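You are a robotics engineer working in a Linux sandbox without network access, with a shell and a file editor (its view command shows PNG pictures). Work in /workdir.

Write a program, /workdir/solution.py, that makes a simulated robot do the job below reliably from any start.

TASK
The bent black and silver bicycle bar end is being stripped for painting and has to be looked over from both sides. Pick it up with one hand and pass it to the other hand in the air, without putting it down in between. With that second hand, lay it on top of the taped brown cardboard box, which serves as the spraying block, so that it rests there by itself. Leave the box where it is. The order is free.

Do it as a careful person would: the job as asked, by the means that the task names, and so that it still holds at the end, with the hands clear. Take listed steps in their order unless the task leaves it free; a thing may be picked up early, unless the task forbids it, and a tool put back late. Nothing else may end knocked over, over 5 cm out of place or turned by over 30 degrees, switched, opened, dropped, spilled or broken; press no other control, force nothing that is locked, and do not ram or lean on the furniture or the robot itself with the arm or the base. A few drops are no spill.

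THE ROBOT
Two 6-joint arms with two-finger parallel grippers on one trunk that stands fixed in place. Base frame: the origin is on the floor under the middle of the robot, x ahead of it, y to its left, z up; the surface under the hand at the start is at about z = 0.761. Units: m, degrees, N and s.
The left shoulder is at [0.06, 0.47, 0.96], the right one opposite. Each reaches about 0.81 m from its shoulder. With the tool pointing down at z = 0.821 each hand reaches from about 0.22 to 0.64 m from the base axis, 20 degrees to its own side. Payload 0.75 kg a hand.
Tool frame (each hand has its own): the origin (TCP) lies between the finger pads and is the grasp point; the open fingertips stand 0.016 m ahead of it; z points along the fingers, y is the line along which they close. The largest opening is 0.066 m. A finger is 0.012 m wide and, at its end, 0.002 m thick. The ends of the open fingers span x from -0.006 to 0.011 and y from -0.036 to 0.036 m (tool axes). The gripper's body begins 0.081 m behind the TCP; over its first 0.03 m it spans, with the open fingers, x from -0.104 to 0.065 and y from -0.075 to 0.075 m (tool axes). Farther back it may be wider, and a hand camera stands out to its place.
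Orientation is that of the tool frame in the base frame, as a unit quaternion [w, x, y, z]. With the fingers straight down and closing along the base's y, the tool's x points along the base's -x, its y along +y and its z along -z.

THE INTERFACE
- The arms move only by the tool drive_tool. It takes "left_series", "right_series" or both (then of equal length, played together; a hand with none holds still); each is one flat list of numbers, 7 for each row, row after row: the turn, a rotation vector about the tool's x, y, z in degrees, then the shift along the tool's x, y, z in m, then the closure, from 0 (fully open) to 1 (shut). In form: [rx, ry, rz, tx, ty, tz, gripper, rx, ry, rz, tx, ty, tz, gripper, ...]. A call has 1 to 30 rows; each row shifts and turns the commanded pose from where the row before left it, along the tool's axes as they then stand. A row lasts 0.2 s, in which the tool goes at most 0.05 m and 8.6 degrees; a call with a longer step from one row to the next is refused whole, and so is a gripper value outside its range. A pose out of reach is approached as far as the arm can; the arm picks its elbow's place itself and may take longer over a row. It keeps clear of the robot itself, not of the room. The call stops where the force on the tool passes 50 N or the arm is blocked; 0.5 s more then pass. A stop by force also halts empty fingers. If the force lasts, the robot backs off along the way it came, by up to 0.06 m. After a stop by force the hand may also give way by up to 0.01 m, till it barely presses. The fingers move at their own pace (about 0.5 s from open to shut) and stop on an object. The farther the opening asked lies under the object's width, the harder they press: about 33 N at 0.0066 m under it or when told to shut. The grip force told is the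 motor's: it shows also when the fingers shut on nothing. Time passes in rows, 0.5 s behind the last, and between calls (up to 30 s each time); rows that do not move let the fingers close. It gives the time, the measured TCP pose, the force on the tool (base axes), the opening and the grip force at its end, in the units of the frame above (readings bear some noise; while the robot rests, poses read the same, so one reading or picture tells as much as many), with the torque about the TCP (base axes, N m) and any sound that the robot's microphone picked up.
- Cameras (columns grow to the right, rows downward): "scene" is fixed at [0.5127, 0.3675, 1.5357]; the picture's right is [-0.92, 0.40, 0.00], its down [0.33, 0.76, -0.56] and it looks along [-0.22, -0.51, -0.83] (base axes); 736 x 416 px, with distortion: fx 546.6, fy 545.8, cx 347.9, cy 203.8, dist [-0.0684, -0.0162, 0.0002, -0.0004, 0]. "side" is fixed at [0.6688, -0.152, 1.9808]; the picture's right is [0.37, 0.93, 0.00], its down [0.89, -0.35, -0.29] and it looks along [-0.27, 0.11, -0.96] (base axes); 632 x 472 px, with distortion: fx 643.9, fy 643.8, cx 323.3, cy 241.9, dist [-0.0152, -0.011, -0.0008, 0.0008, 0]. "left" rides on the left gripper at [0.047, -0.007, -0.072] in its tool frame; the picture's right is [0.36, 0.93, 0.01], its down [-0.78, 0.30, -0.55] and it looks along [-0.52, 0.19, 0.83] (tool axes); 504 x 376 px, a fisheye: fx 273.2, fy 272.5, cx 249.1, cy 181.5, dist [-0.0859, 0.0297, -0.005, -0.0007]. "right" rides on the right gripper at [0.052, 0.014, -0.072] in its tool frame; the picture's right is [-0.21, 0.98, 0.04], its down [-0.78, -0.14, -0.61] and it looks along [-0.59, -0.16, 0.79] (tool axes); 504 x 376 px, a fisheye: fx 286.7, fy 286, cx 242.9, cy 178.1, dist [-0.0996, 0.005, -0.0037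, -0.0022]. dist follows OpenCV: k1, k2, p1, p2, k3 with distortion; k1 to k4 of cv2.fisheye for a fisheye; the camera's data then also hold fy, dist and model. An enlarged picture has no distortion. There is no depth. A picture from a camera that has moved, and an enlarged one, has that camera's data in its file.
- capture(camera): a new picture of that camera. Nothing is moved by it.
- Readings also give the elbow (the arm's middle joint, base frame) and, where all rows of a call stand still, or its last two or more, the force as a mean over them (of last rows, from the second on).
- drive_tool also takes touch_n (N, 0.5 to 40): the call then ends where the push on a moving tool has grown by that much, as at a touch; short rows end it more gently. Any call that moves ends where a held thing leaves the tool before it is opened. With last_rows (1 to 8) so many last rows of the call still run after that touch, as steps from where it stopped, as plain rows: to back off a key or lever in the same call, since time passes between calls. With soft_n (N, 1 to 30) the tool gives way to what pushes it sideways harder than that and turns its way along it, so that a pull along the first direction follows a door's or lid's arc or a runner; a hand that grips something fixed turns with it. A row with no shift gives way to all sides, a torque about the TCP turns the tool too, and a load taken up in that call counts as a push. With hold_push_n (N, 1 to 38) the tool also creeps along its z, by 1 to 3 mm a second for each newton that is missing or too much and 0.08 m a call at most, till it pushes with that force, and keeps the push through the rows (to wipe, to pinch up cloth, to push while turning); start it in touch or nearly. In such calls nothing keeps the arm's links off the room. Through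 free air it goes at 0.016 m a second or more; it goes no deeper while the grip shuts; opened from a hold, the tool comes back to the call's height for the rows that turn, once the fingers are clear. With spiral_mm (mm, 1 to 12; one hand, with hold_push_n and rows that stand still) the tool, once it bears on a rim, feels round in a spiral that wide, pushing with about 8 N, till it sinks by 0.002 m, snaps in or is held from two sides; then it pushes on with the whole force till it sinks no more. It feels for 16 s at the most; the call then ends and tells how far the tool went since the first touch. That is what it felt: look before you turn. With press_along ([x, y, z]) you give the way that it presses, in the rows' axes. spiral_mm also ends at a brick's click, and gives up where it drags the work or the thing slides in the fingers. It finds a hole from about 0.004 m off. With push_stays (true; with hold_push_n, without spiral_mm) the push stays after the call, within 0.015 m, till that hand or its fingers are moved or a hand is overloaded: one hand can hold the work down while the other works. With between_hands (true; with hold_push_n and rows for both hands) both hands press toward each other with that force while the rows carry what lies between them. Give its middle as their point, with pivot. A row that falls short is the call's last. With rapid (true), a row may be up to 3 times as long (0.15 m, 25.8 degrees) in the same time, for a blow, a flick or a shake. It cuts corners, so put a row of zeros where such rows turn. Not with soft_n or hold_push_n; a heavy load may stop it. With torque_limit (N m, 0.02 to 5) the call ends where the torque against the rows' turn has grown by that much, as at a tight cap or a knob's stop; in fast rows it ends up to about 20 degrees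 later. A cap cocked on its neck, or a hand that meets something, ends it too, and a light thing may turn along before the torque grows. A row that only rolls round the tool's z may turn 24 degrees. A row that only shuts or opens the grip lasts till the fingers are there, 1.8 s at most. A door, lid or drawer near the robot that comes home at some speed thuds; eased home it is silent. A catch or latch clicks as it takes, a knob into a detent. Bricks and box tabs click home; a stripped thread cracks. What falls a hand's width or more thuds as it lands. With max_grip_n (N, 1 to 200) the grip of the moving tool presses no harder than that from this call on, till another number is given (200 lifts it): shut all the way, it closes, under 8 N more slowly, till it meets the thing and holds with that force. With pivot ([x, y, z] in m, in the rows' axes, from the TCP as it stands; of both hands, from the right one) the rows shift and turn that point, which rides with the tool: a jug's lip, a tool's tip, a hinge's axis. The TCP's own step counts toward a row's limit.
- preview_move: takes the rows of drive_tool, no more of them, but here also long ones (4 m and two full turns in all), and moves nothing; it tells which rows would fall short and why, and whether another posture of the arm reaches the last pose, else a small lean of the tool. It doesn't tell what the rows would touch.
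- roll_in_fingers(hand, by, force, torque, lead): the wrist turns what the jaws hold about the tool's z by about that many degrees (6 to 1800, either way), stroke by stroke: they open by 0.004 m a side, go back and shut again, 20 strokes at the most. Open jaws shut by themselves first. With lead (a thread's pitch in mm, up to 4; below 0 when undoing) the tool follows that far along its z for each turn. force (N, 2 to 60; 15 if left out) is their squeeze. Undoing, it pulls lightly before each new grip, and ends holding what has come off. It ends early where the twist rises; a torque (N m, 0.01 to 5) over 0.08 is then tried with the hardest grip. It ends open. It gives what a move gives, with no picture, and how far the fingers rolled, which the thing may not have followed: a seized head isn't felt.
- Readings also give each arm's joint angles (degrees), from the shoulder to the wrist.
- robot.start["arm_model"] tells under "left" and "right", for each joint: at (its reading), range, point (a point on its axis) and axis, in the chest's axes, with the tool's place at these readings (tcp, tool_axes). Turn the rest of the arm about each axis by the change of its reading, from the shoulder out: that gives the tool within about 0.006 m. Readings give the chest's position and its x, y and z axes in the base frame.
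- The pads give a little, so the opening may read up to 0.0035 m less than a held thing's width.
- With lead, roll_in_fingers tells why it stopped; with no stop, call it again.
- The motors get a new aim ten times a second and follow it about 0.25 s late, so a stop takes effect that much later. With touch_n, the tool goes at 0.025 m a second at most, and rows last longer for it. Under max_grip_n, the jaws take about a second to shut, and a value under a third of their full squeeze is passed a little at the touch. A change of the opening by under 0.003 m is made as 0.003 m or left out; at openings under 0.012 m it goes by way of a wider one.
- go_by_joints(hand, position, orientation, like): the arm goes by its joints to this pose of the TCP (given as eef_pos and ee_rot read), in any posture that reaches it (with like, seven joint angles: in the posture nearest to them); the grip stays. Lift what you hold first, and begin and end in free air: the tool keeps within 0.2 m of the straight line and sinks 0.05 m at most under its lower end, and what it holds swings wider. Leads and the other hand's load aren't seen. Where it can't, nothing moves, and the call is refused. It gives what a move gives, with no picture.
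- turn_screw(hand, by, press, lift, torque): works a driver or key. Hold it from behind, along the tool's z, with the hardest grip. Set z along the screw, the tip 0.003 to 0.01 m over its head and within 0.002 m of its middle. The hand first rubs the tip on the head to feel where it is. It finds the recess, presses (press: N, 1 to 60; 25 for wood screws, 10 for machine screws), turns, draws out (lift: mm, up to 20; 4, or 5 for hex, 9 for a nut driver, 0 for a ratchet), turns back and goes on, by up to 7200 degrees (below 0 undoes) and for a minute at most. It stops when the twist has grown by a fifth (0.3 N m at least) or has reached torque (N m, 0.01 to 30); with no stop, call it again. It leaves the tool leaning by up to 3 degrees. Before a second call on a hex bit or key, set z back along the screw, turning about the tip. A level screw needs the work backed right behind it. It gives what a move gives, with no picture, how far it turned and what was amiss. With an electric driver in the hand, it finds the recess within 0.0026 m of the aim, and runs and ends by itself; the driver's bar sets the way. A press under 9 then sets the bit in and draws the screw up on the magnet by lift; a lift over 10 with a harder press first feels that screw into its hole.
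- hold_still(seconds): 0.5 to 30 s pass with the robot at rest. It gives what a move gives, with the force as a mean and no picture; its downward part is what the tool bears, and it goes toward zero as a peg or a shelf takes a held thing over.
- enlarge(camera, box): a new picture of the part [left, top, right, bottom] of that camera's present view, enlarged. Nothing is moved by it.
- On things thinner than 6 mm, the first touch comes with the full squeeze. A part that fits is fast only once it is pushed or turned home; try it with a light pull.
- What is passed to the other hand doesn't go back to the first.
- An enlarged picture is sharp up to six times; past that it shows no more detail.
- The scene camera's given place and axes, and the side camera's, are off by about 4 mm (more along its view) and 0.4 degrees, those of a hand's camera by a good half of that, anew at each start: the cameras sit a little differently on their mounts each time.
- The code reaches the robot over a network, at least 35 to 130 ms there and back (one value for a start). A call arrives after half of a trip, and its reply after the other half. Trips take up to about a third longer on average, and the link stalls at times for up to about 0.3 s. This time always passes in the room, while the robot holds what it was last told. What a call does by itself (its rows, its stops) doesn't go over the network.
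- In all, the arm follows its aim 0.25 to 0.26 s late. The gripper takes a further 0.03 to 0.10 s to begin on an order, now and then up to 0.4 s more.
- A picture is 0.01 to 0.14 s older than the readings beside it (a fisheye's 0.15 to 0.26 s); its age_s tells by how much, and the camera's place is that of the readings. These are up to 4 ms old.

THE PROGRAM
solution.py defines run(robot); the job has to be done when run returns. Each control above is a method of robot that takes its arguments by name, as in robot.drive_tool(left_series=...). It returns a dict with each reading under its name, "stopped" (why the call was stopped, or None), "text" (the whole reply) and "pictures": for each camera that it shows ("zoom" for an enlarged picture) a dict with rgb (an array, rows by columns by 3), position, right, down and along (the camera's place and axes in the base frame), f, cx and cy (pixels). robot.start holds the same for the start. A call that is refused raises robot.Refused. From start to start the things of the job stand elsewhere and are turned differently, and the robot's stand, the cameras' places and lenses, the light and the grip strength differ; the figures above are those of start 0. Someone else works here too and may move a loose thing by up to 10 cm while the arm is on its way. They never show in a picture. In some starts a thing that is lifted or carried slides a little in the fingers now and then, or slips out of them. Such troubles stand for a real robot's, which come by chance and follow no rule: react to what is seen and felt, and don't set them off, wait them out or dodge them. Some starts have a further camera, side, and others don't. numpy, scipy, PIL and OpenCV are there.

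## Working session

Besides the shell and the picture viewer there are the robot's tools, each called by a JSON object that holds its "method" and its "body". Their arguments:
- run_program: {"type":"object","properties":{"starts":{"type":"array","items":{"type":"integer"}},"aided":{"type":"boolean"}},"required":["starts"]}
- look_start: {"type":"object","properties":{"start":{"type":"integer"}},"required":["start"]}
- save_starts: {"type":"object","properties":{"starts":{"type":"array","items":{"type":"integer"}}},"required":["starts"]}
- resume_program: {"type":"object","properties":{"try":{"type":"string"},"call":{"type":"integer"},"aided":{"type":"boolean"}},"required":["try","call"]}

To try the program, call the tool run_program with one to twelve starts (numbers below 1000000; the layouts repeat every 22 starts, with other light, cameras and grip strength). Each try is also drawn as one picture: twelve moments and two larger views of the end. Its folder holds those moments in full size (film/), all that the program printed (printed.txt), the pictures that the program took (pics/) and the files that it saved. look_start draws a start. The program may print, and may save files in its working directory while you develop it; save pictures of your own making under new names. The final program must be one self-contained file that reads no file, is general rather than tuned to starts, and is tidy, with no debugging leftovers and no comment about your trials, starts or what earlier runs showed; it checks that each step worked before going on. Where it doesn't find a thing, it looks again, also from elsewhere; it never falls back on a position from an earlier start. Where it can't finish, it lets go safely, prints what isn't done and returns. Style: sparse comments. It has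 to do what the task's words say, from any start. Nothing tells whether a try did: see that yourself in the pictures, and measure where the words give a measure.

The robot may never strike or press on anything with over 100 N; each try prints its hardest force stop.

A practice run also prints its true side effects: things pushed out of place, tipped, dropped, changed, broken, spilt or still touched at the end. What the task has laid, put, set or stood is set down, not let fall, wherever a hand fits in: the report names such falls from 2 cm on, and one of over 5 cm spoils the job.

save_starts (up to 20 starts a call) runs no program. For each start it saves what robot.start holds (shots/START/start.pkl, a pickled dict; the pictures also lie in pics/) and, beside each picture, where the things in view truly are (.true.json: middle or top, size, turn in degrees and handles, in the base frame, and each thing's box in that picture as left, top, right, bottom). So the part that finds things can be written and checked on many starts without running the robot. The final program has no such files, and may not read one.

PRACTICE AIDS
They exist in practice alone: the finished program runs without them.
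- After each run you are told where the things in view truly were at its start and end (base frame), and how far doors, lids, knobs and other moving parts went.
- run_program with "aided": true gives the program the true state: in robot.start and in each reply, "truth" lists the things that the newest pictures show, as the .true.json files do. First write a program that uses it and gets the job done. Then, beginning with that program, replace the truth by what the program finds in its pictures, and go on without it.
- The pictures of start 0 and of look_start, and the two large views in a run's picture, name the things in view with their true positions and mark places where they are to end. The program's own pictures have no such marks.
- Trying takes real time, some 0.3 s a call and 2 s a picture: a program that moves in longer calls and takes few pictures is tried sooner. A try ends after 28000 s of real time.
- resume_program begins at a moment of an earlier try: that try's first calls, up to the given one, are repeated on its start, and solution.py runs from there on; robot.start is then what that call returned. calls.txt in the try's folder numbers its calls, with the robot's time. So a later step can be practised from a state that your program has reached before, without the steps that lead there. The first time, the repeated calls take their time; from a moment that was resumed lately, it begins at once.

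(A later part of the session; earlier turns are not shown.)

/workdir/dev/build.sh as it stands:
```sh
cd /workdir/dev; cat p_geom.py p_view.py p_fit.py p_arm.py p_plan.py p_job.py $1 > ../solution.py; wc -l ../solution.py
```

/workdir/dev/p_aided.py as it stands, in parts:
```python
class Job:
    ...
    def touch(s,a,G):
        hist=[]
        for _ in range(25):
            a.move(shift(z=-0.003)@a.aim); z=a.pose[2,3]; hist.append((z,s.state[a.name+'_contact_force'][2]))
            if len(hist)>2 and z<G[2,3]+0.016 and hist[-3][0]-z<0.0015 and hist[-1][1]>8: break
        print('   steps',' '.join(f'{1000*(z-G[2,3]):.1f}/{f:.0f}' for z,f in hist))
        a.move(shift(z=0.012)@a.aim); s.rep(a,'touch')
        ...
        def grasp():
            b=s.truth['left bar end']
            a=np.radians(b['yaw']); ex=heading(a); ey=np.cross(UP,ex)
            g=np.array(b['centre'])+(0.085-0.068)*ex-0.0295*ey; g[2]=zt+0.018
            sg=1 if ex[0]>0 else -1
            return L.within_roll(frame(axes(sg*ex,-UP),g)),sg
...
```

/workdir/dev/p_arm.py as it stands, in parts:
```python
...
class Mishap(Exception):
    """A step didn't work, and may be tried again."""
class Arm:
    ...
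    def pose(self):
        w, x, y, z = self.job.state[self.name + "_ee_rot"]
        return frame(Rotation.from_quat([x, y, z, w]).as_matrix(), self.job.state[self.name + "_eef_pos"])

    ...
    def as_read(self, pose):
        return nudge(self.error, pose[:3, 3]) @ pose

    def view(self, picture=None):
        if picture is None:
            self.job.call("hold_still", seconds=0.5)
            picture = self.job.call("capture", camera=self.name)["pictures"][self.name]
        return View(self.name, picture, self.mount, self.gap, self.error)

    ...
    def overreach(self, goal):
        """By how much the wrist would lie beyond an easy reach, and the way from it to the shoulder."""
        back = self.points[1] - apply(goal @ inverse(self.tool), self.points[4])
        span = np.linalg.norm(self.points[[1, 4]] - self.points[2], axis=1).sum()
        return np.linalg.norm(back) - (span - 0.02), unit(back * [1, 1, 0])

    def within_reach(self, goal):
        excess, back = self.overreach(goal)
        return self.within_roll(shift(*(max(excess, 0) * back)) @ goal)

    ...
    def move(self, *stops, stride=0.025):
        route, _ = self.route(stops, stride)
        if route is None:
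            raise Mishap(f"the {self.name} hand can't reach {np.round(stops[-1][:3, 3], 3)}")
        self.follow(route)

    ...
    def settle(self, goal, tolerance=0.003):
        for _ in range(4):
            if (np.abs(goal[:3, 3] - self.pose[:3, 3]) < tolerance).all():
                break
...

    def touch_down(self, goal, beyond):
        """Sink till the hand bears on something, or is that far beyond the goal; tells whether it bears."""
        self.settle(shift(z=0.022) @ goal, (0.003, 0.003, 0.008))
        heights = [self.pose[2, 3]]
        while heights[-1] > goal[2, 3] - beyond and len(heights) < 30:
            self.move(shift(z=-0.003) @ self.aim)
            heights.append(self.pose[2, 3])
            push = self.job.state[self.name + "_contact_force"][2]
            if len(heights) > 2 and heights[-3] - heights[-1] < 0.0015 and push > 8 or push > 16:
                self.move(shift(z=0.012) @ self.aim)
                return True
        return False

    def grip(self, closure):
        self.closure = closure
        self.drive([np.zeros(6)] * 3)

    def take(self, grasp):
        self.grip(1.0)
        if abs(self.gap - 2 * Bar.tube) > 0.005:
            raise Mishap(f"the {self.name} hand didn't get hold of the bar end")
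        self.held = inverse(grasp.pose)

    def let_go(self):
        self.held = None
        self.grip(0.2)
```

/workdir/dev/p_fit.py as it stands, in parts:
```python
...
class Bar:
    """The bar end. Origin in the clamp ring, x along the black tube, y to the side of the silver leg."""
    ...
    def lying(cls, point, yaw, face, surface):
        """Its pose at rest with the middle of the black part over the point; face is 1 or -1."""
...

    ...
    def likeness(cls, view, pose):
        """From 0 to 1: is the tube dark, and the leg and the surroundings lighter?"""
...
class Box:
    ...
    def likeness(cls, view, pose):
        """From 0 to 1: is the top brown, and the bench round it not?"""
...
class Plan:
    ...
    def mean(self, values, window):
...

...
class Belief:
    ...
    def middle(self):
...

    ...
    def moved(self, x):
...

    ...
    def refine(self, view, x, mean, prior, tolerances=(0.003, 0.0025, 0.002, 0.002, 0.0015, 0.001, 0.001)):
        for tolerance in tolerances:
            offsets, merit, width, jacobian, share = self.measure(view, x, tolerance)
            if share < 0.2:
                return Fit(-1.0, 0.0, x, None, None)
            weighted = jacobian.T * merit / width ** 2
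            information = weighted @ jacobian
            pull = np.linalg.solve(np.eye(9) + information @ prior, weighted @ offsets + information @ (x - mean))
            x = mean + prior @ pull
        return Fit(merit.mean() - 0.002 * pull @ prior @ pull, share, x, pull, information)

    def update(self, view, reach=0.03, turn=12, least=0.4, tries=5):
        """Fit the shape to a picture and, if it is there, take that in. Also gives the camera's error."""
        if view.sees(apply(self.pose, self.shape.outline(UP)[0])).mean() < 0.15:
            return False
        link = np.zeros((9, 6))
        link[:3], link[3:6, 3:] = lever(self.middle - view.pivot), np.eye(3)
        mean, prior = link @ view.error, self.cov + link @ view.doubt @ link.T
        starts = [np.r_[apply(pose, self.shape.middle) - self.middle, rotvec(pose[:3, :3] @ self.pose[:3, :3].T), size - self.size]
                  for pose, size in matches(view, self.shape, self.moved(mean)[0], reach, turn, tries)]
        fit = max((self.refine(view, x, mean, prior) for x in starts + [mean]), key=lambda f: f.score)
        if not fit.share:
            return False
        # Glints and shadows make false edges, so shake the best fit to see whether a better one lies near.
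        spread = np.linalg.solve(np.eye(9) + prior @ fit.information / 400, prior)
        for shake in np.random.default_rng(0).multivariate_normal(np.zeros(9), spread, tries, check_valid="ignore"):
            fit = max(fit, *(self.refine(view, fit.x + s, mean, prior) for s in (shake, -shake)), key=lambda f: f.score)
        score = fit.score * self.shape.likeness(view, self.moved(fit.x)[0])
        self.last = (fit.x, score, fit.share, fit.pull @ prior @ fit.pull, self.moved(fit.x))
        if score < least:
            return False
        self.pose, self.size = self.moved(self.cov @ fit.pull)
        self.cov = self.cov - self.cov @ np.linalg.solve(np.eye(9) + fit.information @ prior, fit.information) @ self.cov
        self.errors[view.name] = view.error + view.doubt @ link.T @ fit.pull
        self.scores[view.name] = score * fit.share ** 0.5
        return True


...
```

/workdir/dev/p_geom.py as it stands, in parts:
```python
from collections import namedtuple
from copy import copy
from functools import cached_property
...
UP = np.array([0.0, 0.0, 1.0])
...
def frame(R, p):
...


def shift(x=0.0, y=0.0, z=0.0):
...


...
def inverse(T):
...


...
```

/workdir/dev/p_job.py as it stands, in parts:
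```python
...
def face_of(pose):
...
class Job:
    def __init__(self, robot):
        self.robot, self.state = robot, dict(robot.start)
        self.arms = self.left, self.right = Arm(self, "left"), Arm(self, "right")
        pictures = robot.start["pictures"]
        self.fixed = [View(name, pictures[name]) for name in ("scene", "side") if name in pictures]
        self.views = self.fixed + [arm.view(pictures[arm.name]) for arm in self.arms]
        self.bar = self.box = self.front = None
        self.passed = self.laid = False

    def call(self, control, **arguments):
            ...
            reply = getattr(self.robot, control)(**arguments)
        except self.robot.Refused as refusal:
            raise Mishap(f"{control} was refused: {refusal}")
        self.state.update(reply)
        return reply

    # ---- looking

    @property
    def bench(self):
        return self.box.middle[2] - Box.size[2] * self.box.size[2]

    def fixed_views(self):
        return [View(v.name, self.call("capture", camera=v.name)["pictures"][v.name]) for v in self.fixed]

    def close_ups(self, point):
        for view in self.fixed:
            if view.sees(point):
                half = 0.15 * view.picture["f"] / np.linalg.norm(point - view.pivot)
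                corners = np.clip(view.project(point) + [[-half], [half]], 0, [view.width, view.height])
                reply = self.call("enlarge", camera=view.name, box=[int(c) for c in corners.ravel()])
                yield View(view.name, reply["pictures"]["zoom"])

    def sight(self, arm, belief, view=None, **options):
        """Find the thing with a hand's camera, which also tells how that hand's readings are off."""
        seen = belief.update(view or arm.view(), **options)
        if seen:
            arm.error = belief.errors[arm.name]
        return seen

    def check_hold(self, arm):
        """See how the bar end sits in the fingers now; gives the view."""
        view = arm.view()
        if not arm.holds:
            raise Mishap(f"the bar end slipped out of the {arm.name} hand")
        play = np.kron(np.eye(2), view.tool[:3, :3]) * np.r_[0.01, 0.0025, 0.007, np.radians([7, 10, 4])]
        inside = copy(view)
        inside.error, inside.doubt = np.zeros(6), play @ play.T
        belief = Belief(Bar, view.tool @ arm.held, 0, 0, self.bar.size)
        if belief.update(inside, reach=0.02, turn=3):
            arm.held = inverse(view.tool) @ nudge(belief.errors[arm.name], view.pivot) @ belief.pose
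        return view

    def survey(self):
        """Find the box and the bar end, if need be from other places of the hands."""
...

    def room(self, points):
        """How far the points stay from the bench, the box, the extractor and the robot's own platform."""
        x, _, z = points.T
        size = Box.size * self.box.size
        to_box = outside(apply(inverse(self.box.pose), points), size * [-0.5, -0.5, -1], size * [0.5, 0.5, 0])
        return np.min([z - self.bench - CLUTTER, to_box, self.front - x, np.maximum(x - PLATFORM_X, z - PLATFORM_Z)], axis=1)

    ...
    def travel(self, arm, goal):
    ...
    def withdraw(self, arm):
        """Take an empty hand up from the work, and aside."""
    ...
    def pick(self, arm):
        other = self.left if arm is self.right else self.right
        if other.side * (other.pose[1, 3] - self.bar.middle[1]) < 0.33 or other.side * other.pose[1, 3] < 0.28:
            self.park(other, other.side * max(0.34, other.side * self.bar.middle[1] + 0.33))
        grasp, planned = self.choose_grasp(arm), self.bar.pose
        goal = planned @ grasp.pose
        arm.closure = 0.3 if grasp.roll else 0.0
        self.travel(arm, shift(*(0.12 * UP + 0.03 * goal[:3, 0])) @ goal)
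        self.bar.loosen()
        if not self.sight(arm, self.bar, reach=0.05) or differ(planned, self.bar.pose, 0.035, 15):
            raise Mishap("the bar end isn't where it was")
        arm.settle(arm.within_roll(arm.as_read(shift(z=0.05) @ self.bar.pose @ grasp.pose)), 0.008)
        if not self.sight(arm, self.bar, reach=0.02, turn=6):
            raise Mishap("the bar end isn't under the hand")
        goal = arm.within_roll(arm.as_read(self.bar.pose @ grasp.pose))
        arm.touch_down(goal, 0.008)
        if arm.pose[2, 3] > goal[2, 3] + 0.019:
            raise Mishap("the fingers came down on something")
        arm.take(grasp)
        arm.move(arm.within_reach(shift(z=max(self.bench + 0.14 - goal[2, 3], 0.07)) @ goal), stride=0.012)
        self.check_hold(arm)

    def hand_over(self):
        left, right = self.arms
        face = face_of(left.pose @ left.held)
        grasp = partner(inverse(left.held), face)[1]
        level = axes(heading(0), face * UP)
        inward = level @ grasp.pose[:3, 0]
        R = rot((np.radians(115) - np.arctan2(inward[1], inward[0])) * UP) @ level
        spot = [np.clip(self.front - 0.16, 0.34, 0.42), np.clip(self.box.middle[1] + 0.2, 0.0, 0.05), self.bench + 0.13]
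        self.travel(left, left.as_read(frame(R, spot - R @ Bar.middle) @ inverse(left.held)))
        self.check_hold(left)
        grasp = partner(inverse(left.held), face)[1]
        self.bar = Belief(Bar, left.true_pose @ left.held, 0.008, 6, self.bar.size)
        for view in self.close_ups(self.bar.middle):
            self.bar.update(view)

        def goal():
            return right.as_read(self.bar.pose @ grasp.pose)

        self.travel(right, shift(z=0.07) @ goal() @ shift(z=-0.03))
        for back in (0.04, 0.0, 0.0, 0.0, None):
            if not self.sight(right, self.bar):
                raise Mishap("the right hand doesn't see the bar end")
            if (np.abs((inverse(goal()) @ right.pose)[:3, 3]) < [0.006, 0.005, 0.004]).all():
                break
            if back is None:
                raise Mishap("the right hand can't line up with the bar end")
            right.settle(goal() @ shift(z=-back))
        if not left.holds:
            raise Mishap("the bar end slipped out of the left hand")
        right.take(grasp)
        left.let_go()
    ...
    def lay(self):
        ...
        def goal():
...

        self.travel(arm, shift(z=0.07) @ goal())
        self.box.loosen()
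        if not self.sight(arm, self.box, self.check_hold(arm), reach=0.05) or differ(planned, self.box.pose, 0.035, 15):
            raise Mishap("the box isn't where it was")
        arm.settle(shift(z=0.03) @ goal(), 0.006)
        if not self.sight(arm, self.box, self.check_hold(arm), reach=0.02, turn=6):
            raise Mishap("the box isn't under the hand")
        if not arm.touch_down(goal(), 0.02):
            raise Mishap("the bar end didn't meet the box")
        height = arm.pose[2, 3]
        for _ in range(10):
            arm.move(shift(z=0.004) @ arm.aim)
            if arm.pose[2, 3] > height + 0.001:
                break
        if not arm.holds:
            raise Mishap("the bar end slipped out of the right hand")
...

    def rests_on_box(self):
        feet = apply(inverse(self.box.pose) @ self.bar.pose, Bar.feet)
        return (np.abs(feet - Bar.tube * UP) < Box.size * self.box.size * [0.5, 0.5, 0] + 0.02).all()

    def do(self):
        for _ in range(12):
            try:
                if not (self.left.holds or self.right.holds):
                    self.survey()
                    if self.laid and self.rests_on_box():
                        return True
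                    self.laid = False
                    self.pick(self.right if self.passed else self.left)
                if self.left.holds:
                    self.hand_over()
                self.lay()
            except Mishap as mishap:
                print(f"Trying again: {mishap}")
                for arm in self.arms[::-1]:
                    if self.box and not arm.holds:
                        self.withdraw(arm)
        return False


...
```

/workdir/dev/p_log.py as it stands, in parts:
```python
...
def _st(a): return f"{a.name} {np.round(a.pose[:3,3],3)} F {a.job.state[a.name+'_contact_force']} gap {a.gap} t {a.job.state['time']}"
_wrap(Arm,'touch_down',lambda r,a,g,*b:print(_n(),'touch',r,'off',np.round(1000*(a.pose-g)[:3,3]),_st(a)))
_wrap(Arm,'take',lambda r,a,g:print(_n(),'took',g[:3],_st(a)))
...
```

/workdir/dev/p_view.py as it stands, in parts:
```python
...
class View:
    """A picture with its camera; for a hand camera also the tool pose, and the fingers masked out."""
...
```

View /workdir/dev/z.png

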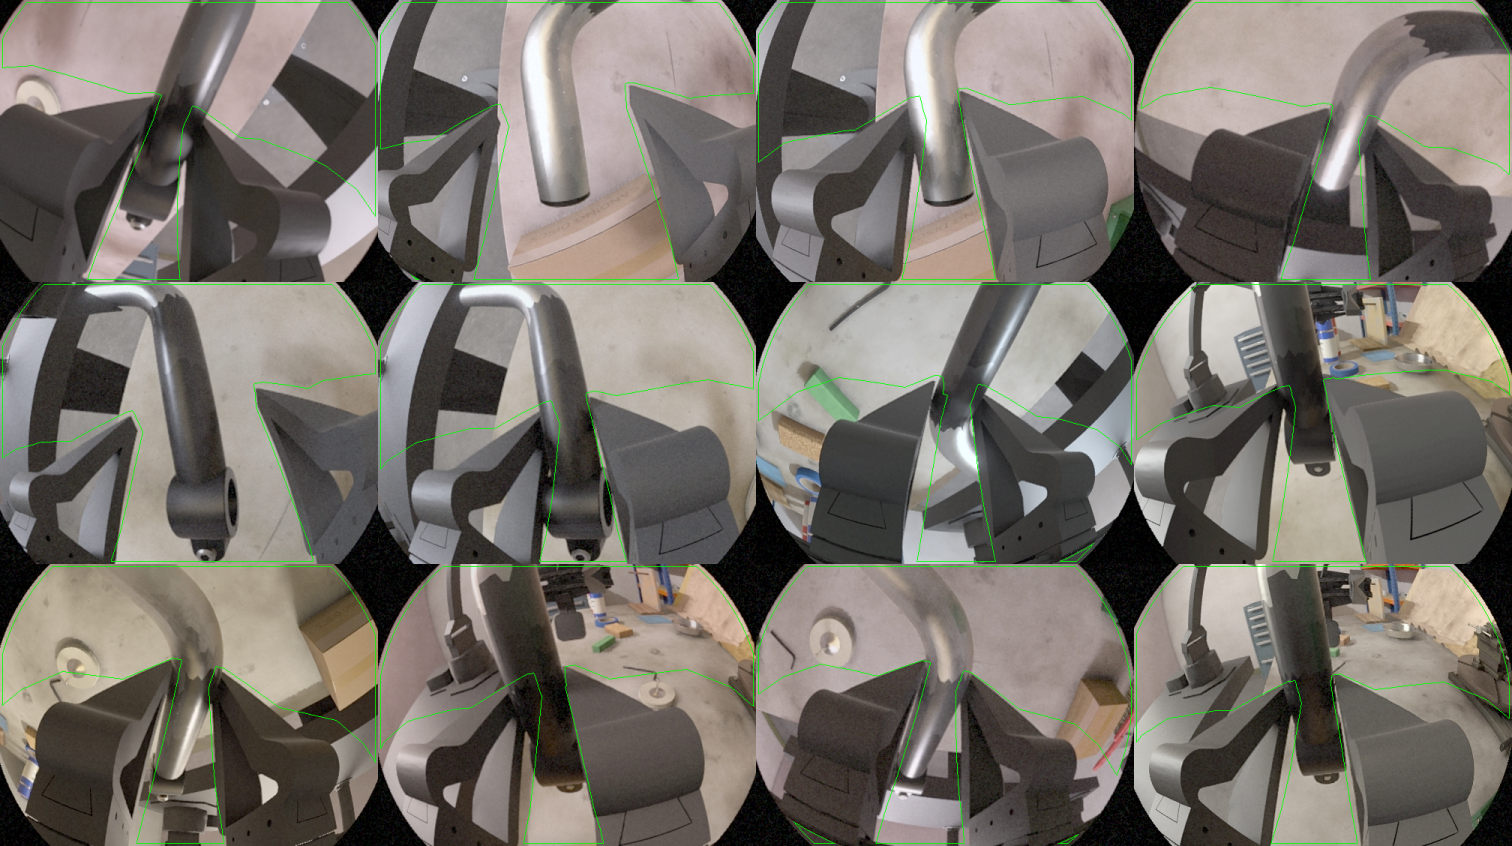

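```bash
cd /workdir; python3 - <<'E'
def sub(f,pairs):
    s=open(f).read()
    for a,b in pairs:
        if isinstance(a,tuple):
            i=s.index(a[0]); j=s.index(a[1],i) if a[1] else len(s); s=s[:i]+b+s[j:]
        else:
            assert a in s,a; s=s.replace(a,b)
    open(f,'w').write(s)
open('dev/ed.py','w').write('''def sub(f,pairs):
    f='/workdir/dev/'+f; s=open(f).read()
    for a,b in pairs:
        if isinstance(a,tuple):
            i=s.index(a[0]); j=s.index(a[1],i) if a[1] else len(s); s=s[:i]+b+s[j:]
        else:
            assert a in s,a; s=s.replace(a,b)
    open(f,'w').write(s)
''')
sub('dev/p_arm.py',[(('    def touch_down','    def grip'),'''    def touch_down(self, goal, beyond):
        """Sink till the hand bears on something, or is that far beyond the goal. Gives the place of the touch."""
        self.settle(shift(z=0.024) @ goal, (0.004, 0.004, 0.008))
        places = [self.pose[:3, 3]] * 2
        while places[-1][2] > goal[2, 3] - beyond and len(places) < 32:
            self.move(shift(z=-0.003) @ self.aim)
            places.append(self.pose[:3, 3])
            before, last = -np.diff(np.array(places)[-3:, 2])
            push = self.job.state[self.name + "_contact_force"][2]
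            near = places[-1][2] < goal[2, 3] + 0.012
            if last < 0.0013 and (near and push > 8 or before < 0.0013 and push > 11 or push > 16):
                self.move(shift(z=0.009) @ self.aim)
                return np.r_[places[-2][:2], places[-1][2]]
        return None

    def lift_off(self, touch):
        """Ease off till the fingertips are just free, so that they drag nothing as they open."""
        for _ in range(12):
            lack = touch + 0.0025 * UP - self.pose[:3, 3]
            if lack[2] < 0:
                break
            self.move(shift(*np.clip(lack[:2], -0.003, 0.003), 0.004) @ self.aim)

'''),("> 0.005:\n            raise Mishap(f\"the {self.name} hand didn't","> 0.006:\n            raise Mishap(f\"the {self.name} hand didn't"),
(('    def let_go',None),'''    def let_go(self, closure=0.2):
        self.held = None
        if self.closure > 0.5:
            self.grip(closure)
''')])
sub('dev/p_fit.py',[("if share < 0.2:","if share < 0.15:"),(".mean() < 0.15:\n",".mean() < 0.1:\n"),("least=0.4, tries=5):","least=0.4, tries=5, colour=1.0):"),
("fit.score * self.shape.likeness(view, self.moved(fit.x)[0])","fit.score * (1 - colour * (1 - self.shape.likeness(view, self.moved(fit.x)[0])))")])
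sub('dev/p_job.py',[(('    def close_ups','    def sight'),''),
("belief.update(view or arm.view(), **options)","belief.update(view or arm.view(), colour=0.4, **options)"),
("belief.update(inside, reach=0.02, turn=3)","belief.update(inside, reach=0.02, turn=3, least=0.5, colour=0.0)"),
('''        for view in self.close_ups(self.bar.middle):
            self.bar.update(view)
''',''),
('''        self.fixed = [View(name, pictures[name]) for name in ("scene", "side") if name in pictures]
        self.views = self.fixed + [arm''','''        self.fixed = [name for name in ("scene", "side") if name in pictures]
        self.views = [View(name, pictures[name]) for name in self.fixed] + [arm'''),
('''View(v.name, self.call("capture", camera=v.name)["pictures"][v.name]) for v in self.fixed''','''View(name, self.call("capture", camera=name)["pictures"][name]) for name in self.fixed'''),
("arm.closure = 0.3 if grasp.roll else 0.0","arm.closure = 0.3 if grasp.roll else 0.15"),
('''        if arm.pose[2, 3] > goal[2, 3] + 0.019:
            raise Mishap("the fingers came down on something")
''','''        if not self.sight(arm, self.bar, reach=0.02, turn=6) or not self.lined_up(arm, grasp, (0.012, 0.016, 0.014)):
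            raise Mishap("the bar end isn't between the fingers")
'''),
('''    def check_hold(self''','''    def lined_up(self, arm, grasp, tolerance):
        return (np.abs(inverse(arm.pose) @ arm.as_read(self.bar.pose @ grasp.pose))[:3, 3] < tolerance).all()

    def check_hold(self'''),
("if (np.abs((inverse(goal()) @ right.pose)[:3, 3]) < [0.006, 0.005, 0.004]).all():","if self.lined_up(right, grasp, (0.006, 0.005, 0.005)):"),
("(0.04, 0.0, 0.0, 0.0, None)","(0.04, 0.001, 0.001, 0.001, None)"),
('''        self.travel(left, left.as_read(frame(R, spot - R @ Bar.middle) @ inverse(left.held)))
''','''        offered = frame(R, spot - R @ Bar.middle)
        offered[1, 3] -= 1.4 * max(right.overreach(offered @ grasp.pose)[0] + 0.06, 0)
        self.travel(left, left.as_read(offered @ inverse(left.held)))
'''),
(('        if not arm.touch_down(goal(), 0.02):','    def rests_on_box'),'''        touch = arm.touch_down(goal(), 0.02)
        if touch is None:
            raise Mishap("the bar end didn't meet the box")
        arm.lift_off(touch)
        if not arm.holds:
            raise Mishap("the bar end slipped out of the right hand")
        arm.let_go(0.42)
        self.laid = True
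        self.withdraw(arm)

'''),
(('    def do(self):',None),'''    def recover(self):
        """Take empty hands out of the way, and lift one that holds the bar end."""
        for arm in sorted(self.arms[::-1], key=lambda a: a.holds):
            with suppress(Mishap):
                if arm.holds:
                    arm.move(arm.within_reach(shift(z=max(self.bench + 0.15 - arm.pose[2, 3], 0)) @ arm.aim), stride=0.012)
                elif self.box:
                    self.withdraw(arm)

    def give_up(self):
        for arm in self.arms:
            if arm.holds:
                with suppress(Mishap):
                    bar = arm.pose @ arm.held
                    place = Bar.lying(self.spot + [0, 0.02, 0], np.arctan2(bar[1, 0], bar[0, 0]), face_of(bar), self.bench)
                    self.travel(arm, shift(z=0.12) @ place @ inverse(arm.held))
                    arm.touch_down(arm.within_reach(place @ inverse(arm.held)), 0.02)
                    self.withdraw(arm)
        print("Not done: " + ("" if self.passed else "the bar end wasn't passed to the other hand, and ")
              + "the bar end isn't seen resting on the box.")

    def do(self):
        for _ in range(12):
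            try:
                if not (self.left.holds or self.right.holds):
                    self.survey()
                    if self.laid and self.rests_on_box():
                        return True
                    self.laid = False
                    self.pick(self.right if self.passed else self.left)
                if self.left.holds:
                    self.hand_over()
                self.lay()
            except Mishap as mishap:
                print(f"Trying again: {mishap}")
                self.recover()
        return False


def run(robot):
    job = Job(robot)
    if job.do():
        print("Done: the bar end went from the left hand to the right and rests on the box.")
    else:
        job.give_up()
'''),
('''        spot = [np.clip(self.front - 0.16, 0.34, 0.42), np.clip(self.box.middle[1] + 0.2, 0.0, 0.05), self.bench + 0.13]
''',''),("frame(R, spot - R @ Bar.middle)","frame(R, self.spot - R @ Bar.middle)"),
('''    def room(self''','''    @property
    def spot(self):
        """Where the hands meet: over the open bench beside the box."""
        return np.array([np.clip(self.front - 0.16, 0.34, 0.43), np.clip(self.box.middle[1] + 0.2, 0.0, 0.05), self.bench + 0.13])

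    def room(self'''),
])
sub('dev/p_geom.py',[("from copy","from contextlib import suppress\nfrom copy")])
sub('dev/p_log.py',[("'touch',r,","'touch',r is not None,"),("l[:100]","l[:(5 if l[0]=='D' else 90)]")])
E
sh dev/build.sh p_log.py
```

```text
1146 ../solution.py
```

{"method": "run_program", "body": {"starts": [1,2,3,8,11,19], "aided": true}}

```text
start 1: the program ran to its end; ended at 417 s after 197 calls; force stops 0; side effects: hand brush tipped; disc carton was pushed out of place; hand brush was pushed out of place; picture: runs/010_start1/film.png
truly, at the start (base frame, m): left bar end middle [0.448, 0.142, 0.778], turned 114.0 degrees; sanding disc carton middle [0.536, -0.153, 0.799], turned -29.0 degrees; hex key middle [0.573, 0.195, 0.766], turned -113.0 degrees; bar of polishing compound middle [0.529, 0.334, 0.776], turned -22.0 degrees; polishing mop middle [0.638, 0.117, 0.786], turned -83.0 degrees; filter door middle [0.658, -0.318, 0.965], turned to 0.0 degrees (shut 0.0, open 110.0); hand brush middle [0.457, -0.438, 0.802], turned 6.0 degrees; filter cartridge middle [0.718, -0.319, 0.945], turned -84.0 degrees
truly, at the end (base frame, m): left bar end middle [0.545, 0.016, 0.85], turned 97.0 degrees; sanding disc carton middle [0.553, 0.028, 0.799], turned -42.0 degrees; gloss blue can cap middle [0.478, 0.785, 0.942], turned -101.0 degrees; gloss red can cap middle [0.499, 0.862, 0.942], turned -84.0 degrees; grey primer can cap middle [0.487, 0.977, 0.942], turned -84.0 degrees; filter door middle [0.658, -0.318, 0.965], turned to 0.0 degrees (shut 0.0, open 110.0); gloss blue spray can middle [0.478, 0.785, 0.851], turned -101.0 degrees; extractor switch middle [0.655, -0.437, 1.052], turned to -0.0 degrees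 (shut 0.0, open 50.0); gloss red spray can middle [0.499, 0.862, 0.851], turned -84.0 degrees; filter cartridge middle [0.718, -0.319, 0.945], turned -84.0 degrees; grey primer spray can middle [0.487, 0.977, 0.851], turned -84.0 degrees; dust drawer middle [0.697, -0.322, 0.835], slid to 0.0 (shut 0.0, open 0.09); masking tape middle [0.516, 0.645, 0.775], turned -46.0 degrees
truly, parts that move: filter door turns from 0 (shut) to 110 (open) degrees: 0 at the start, 0 to 0 on the way, 0 at the end; extractor switch turns from 0 (shut) to 50 (open) degrees: -0 at the start, -0 to -0 on the way, -0 at the end; dust drawer slides from 0 (shut) to 90 (open) mm: 0 at the start, 0 to 0 on the way, 0 at the end; table vice screw turns from -634 (shut) to 2336 (open) degrees: 0 at the start, 0 to 0 on the way, 0 at the end; table crank turns from 0 (shut) to 8000 (open) degrees: -0 at the start, -0 to -0 on the way, -0 at the end; drill table slides from 0 (shut) to 200 (open) mm: -0 at the start, -0 to -0 on the way, -0 at the end; table vice jaw slides from -7 (shut) to 26 (open) mm: 0 at the start, 0 to 0 on the way, 0 at the end
Trying again: the bar end isn't where it was
Trying again: the place is out of reach
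Trying again: the place is out of reach
Trying again: the place is out of reach
Trying again: the place is out of reach
Trying again: the box isn't where it was
Trying again: the place is out of reach
Trying again: the place is out of reach
Trying again: the place is out of reach
Trying again: the place is out of reach
Trying again: the place is out of reach
Not done: the bar end isn't seen resting on the box.

start 2: the program ran to its end; ended at 578 s after 240 calls; force stops 2, the hardest at 71 N; side effects: none; picture: runs/010_start2/film.png
truly, at the start (base frame, m): left bar end middle [0.464, 0.149, 0.775], turned -48.0 degrees; sanding disc carton middle [0.317, -0.055, 0.795], turned 95.0 degrees; filter door middle [0.559, -0.209, 0.963], turned to 0.0 degrees (shut 0.0, open 110.0); pinch bolt middle [0.382, 0.196, 0.782], turned -48.0 degrees; extractor switch middle [0.541, -0.327, 1.05], turned to -0.0 degrees (shut 0.0, open 50.0); hand brush middle [0.345, -0.303, 0.8], turned -1.0 degrees; filter cartridge middle [0.619, -0.218, 0.943], turned -91.0 degrees; dust drawer middle [0.598, -0.218, 0.833], slid to 0.0 (shut 0.0, open 0.09); polishing mop middle [0.512, 0.312, 0.784], turned -150.0 degrees; dark red tube middle [0.726, -0.122, 1.208], turned -91.0 degrees; hex key middle [0.499, 0.413, 0.764], turned -33.0 degrees; thin alloy rod middle [0.732, -0.105, 1.207], turned -91.0 degrees
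truly, at the end (base frame, m): left bar end middle [0.327, -0.064, 0.843], turned -136.0 degrees; sanding disc carton middle [0.318, -0.055, 0.795], turned 95.0 degrees; hand brush middle [0.345, -0.303, 0.8], turned -1.0 degrees; extractor switch middle [0.541, -0.327, 1.05], turned to -0.0 degrees (shut 0.0, open 50.0); filter door middle [0.559, -0.209, 0.963], turned to -0.0 degrees (shut 0.0, open 110.0); filter cartridge middle [0.619, -0.218, 0.943], turned -91.0 degrees; steel plate middle [0.375, -0.511, 0.764], turned -133.0 degrees; dust drawer middle [0.598, -0.218, 0.833], slid to 0.0 (shut 0.0, open 0.09); alloy bar middle [0.272, -0.528, 0.765], turned -73.0 degrees; pinch bolt middle [0.371, 0.019, 0.85], turned -136.0 degrees; drill plug middle [0.611, -0.519, 0.876], turned -91.0 degrees; bar of polishing compound middle [0.445, 0.608, 0.774], turned -133.0 degrees; lab beaker middle [0.262, -0.69, 0.809], turned -106.0 degrees
truly, parts that move: filter door turns from 0 (shut) to 110 (open) degrees: 0 at the start, 0 to 0 on the way, -0 at the end; extractor switch turns from 0 (shut) to 50 (open) degrees: -0 at the start, -0 to -0 on the way, -0 at the end; dust drawer slides from 0 (shut) to 90 (open) mm: 0 at the start, 0 to 0 on the way, 0 at the end; table crank turns from 0 (shut) to 8000 (open) degrees: -0 at the start, -0 to -0 on the way, -0 at the end; table vice screw turns from -634 (shut) to 2336 (open) degrees: 0 at the start, 0 to 0 on the way, 0 at the end; drill table slides from 0 (shut) to 200 (open) mm: -0 at the start, -0 to -0 on the way, -0 at the end; extractor fan turns from 0 (shut) to 360 (open) degrees: 0 at the start, 0 to 0 on the way, 0 at the end
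Trying again: the left hand stopped: stopped in row 9 (left hand): the held thing left the
Trying again: the bar end isn't where it was
Trying again: the place is out of reach
Trying again: the place is out of reach
Trying again: the place is out of reach
Trying again: the place is out of reach
Trying again: the place is out of reach
Trying again: the bar end isn't where it was
Trying again: the right hand stopped: stopped in row 12 (right hand): the force on the too
Trying again: the right hand stopped: stopped in row 26 (right hand): the force on the too
Not done: the bar end isn't seen resting on the box.

start 3: the program ran to its end; ended at 98 s after 78 calls; force stops 0; side effects: none; picture: runs/010_start3/film.png
truly, at the start (base frame, m): left bar end middle [0.373, 0.15, 0.776], turned 159.0 degrees; sanding disc carton middle [0.507, -0.07, 0.795], turned -126.0 degrees; hand brush middle [0.447, -0.212, 0.801], turned 7.0 degrees; pinch bolt middle [0.467, 0.143, 0.783], turned 159.0 degrees; filter door middle [0.647, -0.089, 0.963], turned to 0.0 degrees (shut 0.0, open 110.0); extractor switch middle [0.645, -0.208, 1.051], turned to -0.0 degrees (shut 0.0, open 50.0); polishing mop middle [0.523, 0.334, 0.785], turned -72.0 degrees; hex key middle [0.506, 0.43, 0.764], turned -36.0 degrees; filter cartridge middle [0.707, -0.089, 0.944], turned -83.0 degrees; dust drawer middle [0.686, -0.092, 0.834], slid to 0.0 (shut 0.0, open 0.09); alloy bar middle [0.416, -0.456, 0.766], turned -75.0 degrees
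truly, at the end (base frame, m): left bar end middle [0.514, -0.07, 0.843], turned -118.0 degrees; sanding disc carton middle [0.507, -0.07, 0.795], turned -126.0 degrees; hand brush middle [0.447, -0.212, 0.801], turned 7.0 degrees; alloy bar middle [0.416, -0.456, 0.766], turned -75.0 degrees; polishing mop middle [0.523, 0.334, 0.785], turned -72.0 degrees; hex key middle [0.506, 0.43, 0.764], turned -36.0 degrees; extractor switch middle [0.645, -0.208, 1.051], turned to -0.0 degrees (shut 0.0, open 50.0); steel plate middle [0.562, -0.459, 0.764], turned -18.0 degrees; pinch bolt middle [0.531, 0.022, 0.849], turned -118.0 degrees; lab beaker middle [0.405, -0.605, 0.809], turned -67.0 degrees; filter door middle [0.647, -0.089, 0.963], turned to 0.0 degrees (shut 0.0, open 110.0); bar of polishing compound middle [0.495, 0.584, 0.774], turned -48.0 degrees; drill plug middle [0.741, -0.388, 0.877], turned -83.0 degrees; filter cartridge middle [0.707, -0.089, 0.944], turned -83.0 degrees; dust drawer middle [0.686, -0.092, 0.834], slid to 0.0 (shut 0.0, open 0.09)
truly, parts that move: filter door turns from 0 (shut) to 110 (open) degrees: 0 at the start, 0 to 0 on the way, 0 at the end; extractor switch turns from 0 (shut) to 50 (open) degrees: -0 at the start, -0 to -0 on the way, -0 at the end; dust drawer slides from 0 (shut) to 90 (open) mm: 0 at the start, 0 to 0 on the way, 0 at the end; table crank turns from 0 (shut) to 8000 (open) degrees: -0 at the start, -0 to -0 on the way, -0 at the end
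Done:

start 8: the program ran to its end; ended at 464 s after 203 calls; force stops 0; side effects: none; picture: runs/010_start8/film.png
truly, at the start (base frame, m): left bar end middle [0.495, 0.095, 0.772], turned -29.0 degrees; sanding disc carton middle [0.378, -0.116, 0.794], turned -162.0 degrees; pinch bolt middle [0.402, 0.114, 0.779], turned -29.0 degrees; hand brush middle [0.381, -0.243, 0.797], turned -4.0 degrees; filter door middle [0.6, -0.159, 0.96], turned to 0.0 degrees (shut 0.0, open 110.0); extractor switch middle [0.576, -0.276, 1.047], turned to -0.0 degrees (shut 0.0, open 50.0); polishing mop middle [0.543, 0.271, 0.781], turned -93.0 degrees; dust drawer middle [0.638, -0.169, 0.83], slid to 0.0 (shut 0.0, open 0.09)
truly, at the end (base frame, m): left bar end middle [0.381, -0.122, 0.845], turned -150.0 degrees; sanding disc carton middle [0.374, -0.115, 0.794], turned -161.0 degrees; hand brush middle [0.381, -0.243, 0.797], turned -4.0 degrees; extractor switch middle [0.576, -0.276, 1.047], turned to -0.0 degrees (shut 0.0, open 50.0); alloy bar middle [0.316, -0.467, 0.762], turned -62.0 degrees; filter door middle [0.6, -0.159, 0.96], turned to 0.0 degrees (shut 0.0, open 110.0); pinch bolt middle [0.445, -0.052, 0.851], turned -150.0 degrees; steel plate middle [0.446, -0.513, 0.761], turned -90.0 degrees; lab beaker middle [0.312, -0.602, 0.806], turned -150.0 degrees; dust drawer middle [0.638, -0.169, 0.83], slid to 0.0 (shut 0.0, open 0.09); lid middle [0.331, -0.713, 0.994], turned -137.0 degrees; bar of polishing compound middle [0.588, 0.534, 0.771], turned -118.0 degrees; gloss blue can cap middle [0.638, 0.947, 0.937], turned -94.0 degrees; white spirit bottle middle [0.331, -0.713, 0.88], turned -137.0 degrees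; sanding block middle [0.651, 0.654, 0.773], turned -11.0 degrees; masking tape middle [0.638, 0.801, 0.772], turned -94.0 degrees
truly, parts that move: filter door turns from 0 (shut) to 110 (open) degrees: 0 at the start, 0 to 0 on the way, 0 at the end; extractor switch turns from 0 (shut) to 50 (open) degrees: -0 at the start, -0 to -0 on the way, -0 at the end; dust drawer slides from 0 (shut) to 90 (open) mm: 0 at the start, 0 to 0 on the way, 0 at the end; table crank turns from 0 (shut) to 8000 (open) degrees: -0 at the start, -0 to -0 on the way, -0 at the end; table vice screw turns from -634 (shut) to 2336 (open) degrees: 0 at the start, 0 to 0 on the way, 0 at the end
Trying again: the bar end isn't where it was
Trying again: the bar end isn't where it was
Trying again: the bar end isn't where it was
Trying again: the place is out of reach
Trying again: the place is out of reach
Trying again: the bar end isn't where it was
Done:

start 11: the program ran to its end; ended at 464 s after 293 calls; force stops 0; side effects: none; picture: runs/010_start11/film.png
truly, at the start (base frame, m): left bar end middle [0.413, -0.075, 0.78], turned 153.0 degrees; sanding disc carton middle [0.513, -0.284, 0.802], turned -2.0 degrees; pinch bolt middle [0.506, -0.091, 0.786], turned 153.0 degrees; polishing mop middle [0.563, 0.076, 0.788], turned -51.0 degrees; hand brush middle [0.423, -0.499, 0.804], turned -7.0 degrees; filter door middle [0.646, -0.427, 0.967], turned to 0.0 degrees (shut 0.0, open 110.0); hex key middle [0.576, 0.23, 0.768], turned -68.0 degrees; extractor switch middle [0.616, -0.542, 1.055], turned to -0.0 degrees (shut 0.0, open 50.0); filter cartridge middle [0.704, -0.441, 0.947], turned -97.0 degrees; dust drawer middle [0.683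, -0.439, 0.837], slid to 0.0 (shut 0.0, open 0.09)
truly, at the end (base frame, m): left bar end middle [0.524, -0.274, 0.852], turned 8.0 degrees; sanding disc carton middle [0.514, -0.284, 0.802], turned -2.0 degrees; pinch bolt middle [0.438, -0.314, 0.858], turned 8.0 degrees; filter door middle [0.646, -0.427, 0.967], turned to 0.0 degrees (shut 0.0, open 110.0); filter cartridge middle [0.704, -0.441, 0.947], turned -97.0 degrees; hand brush middle [0.423, -0.499, 0.804], turned -7.0 degrees; extractor switch middle [0.616, -0.542, 1.055], turned to -0.0 degrees (shut 0.0, open 50.0); dust drawer middle [0.683, -0.439, 0.837], slid to 0.0 (shut 0.0, open 0.09); hex key middle [0.576, 0.23, 0.768], turned -68.0 degrees; bar of polishing compound middle [0.58, 0.419, 0.778], turned -49.0 degrees; aluminium angle middle [0.747, -0.429, 1.266], turned -101.0 degrees; polishing mop middle [0.563, 0.076, 0.788], turned -51.0 degrees; table crank middle [0.837, -0.221, 0.82], turned to -0.0 degrees (shut 0.0, open 8000.0); steel tube middle [0.813, -0.382, 1.213], turned -97.0 degrees; dark red tube middle [0.821, -0.356, 1.212], turned -97.0 degrees; thin alloy rod middle [0.828, -0.34, 1.212], turned -97.0 degrees
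truly, parts that move: filter door turns from 0 (shut) to 110 (open) degrees: 0 at the start, 0 to 0 on the way, 0 at the end; extractor switch turns from 0 (shut) to 50 (open) degrees: -0 at the start, -0 to -0 on the way, -0 at the end; dust drawer slides from 0 (shut) to 90 (open) mm: 0 at the start, 0 to 0 on the way, 0 at the end; table crank turns from 0 (shut) to 8000 (open) degrees: -0 at the start, -0 to -0 on the way, -0 at the end
Trying again: the left hand didn't get hold of the bar end
Trying again: the left hand didn't get hold of the bar end
Trying again: the left hand didn't get hold of the bar end
Trying again: the left hand didn't get hold of the bar end
Trying again: the left hand didn't get hold of the bar end
Trying again: the left hand didn't get hold of the bar end
Trying again: the left hand didn't get hold of the bar end
Done:

start 19: the program ran to its end; ended at 95 s after 70 calls; force stops 0; side effects: none; picture: runs/010_start19/film.png
truly, at the start (base frame, m): left bar end middle [0.357, 0.081, 0.769], turned 97.0 degrees; sanding disc carton middle [0.54, -0.356, 0.789], turned -130.0 degrees; filter door middle [0.62, -0.522, 0.957], turned to 0.0 degrees (shut 0.0, open 110.0); hand brush middle [0.401, -0.607, 0.794], turned -4.0 degrees; pinch bolt middle [0.396, -0.005, 0.776], turned 97.0 degrees; filter cartridge middle [0.679, -0.533, 0.937], turned -94.0 degrees; extractor switch middle [0.596, -0.639, 1.044], turned to -0.0 degrees (shut 0.0, open 50.0); dust drawer middle [0.658, -0.532, 0.827], slid to 0.0 (shut 0.0, open 0.09); hex key middle [0.529, 0.178, 0.757], turned -27.0 degrees; table crank middle [0.799, -0.305, 0.81], turned to -0.0 degrees (shut 0.0, open 8000.0); dark red tube middle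 [0.79, -0.442, 1.202], turned -94.0 degrees; steel tube middle [0.785, -0.468, 1.202], turned -94.0 degrees; polishing mop middle [0.616, 0.043, 0.778], turned -63.0 degrees; thin alloy rod middle [0.797, -0.425, 1.201], turned -94.0 degrees; bar of polishing compound middle [0.532, 0.294, 0.767], turned -114.0 degrees
truly, at the end (base frame, m): left bar end middle [0.552, -0.367, 0.836], turned -141.0 degrees; sanding disc carton middle [0.539, -0.356, 0.789], turned -130.0 degrees; filter door middle [0.62, -0.522, 0.957], turned to 0.0 degrees (shut 0.0, open 110.0); filter cartridge middle [0.679, -0.533, 0.937], turned -94.0 degrees; pinch bolt middle [0.604, -0.288, 0.843], turned -141.0 degrees; dust drawer middle [0.658, -0.532, 0.827], slid to 0.0 (shut 0.0, open 0.09); extractor switch middle [0.596, -0.639, 1.044], turned to -0.0 degrees (shut 0.0, open 50.0); hand brush middle [0.401, -0.607, 0.794], turned -4.0 degrees; bar of polishing compound middle [0.532, 0.294, 0.767], turned -114.0 degrees; hex key middle [0.529, 0.178, 0.757], turned -27.0 degrees; table crank middle [0.799, -0.305, 0.81], turned to -0.0 degrees (shut 0.0, open 8000.0); steel tube middle [0.785, -0.468, 1.202], turned -94.0 degrees; dark red tube middle [0.79, -0.442, 1.202], turned -94.0 degrees; thin alloy rod middle [0.797, -0.425, 1.201], turned -94.0 degrees; sanding block middle [0.607, 0.42, 0.77], turned 4.0 degrees; drill cord middle [0.817, -0.723, 0.987]
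truly, parts that move: filter door turns from 0 (shut) to 110 (open) degrees: 0 at the start, 0 to 0 on the way, 0 at the end; extractor switch turns from 0 (shut) to 50 (open) degrees: -0 at the start, -0 to -0 on the way, -0 at the end; dust drawer slides from 0 (shut) to 90 (open) mm: 0 at the start, 0 to 0 on the way, 0 at the end; table crank turns from 0 (shut) to 8000 (open) degrees: -0 at the start, -0 to -0 on the way, -0 at the end
Done:
```

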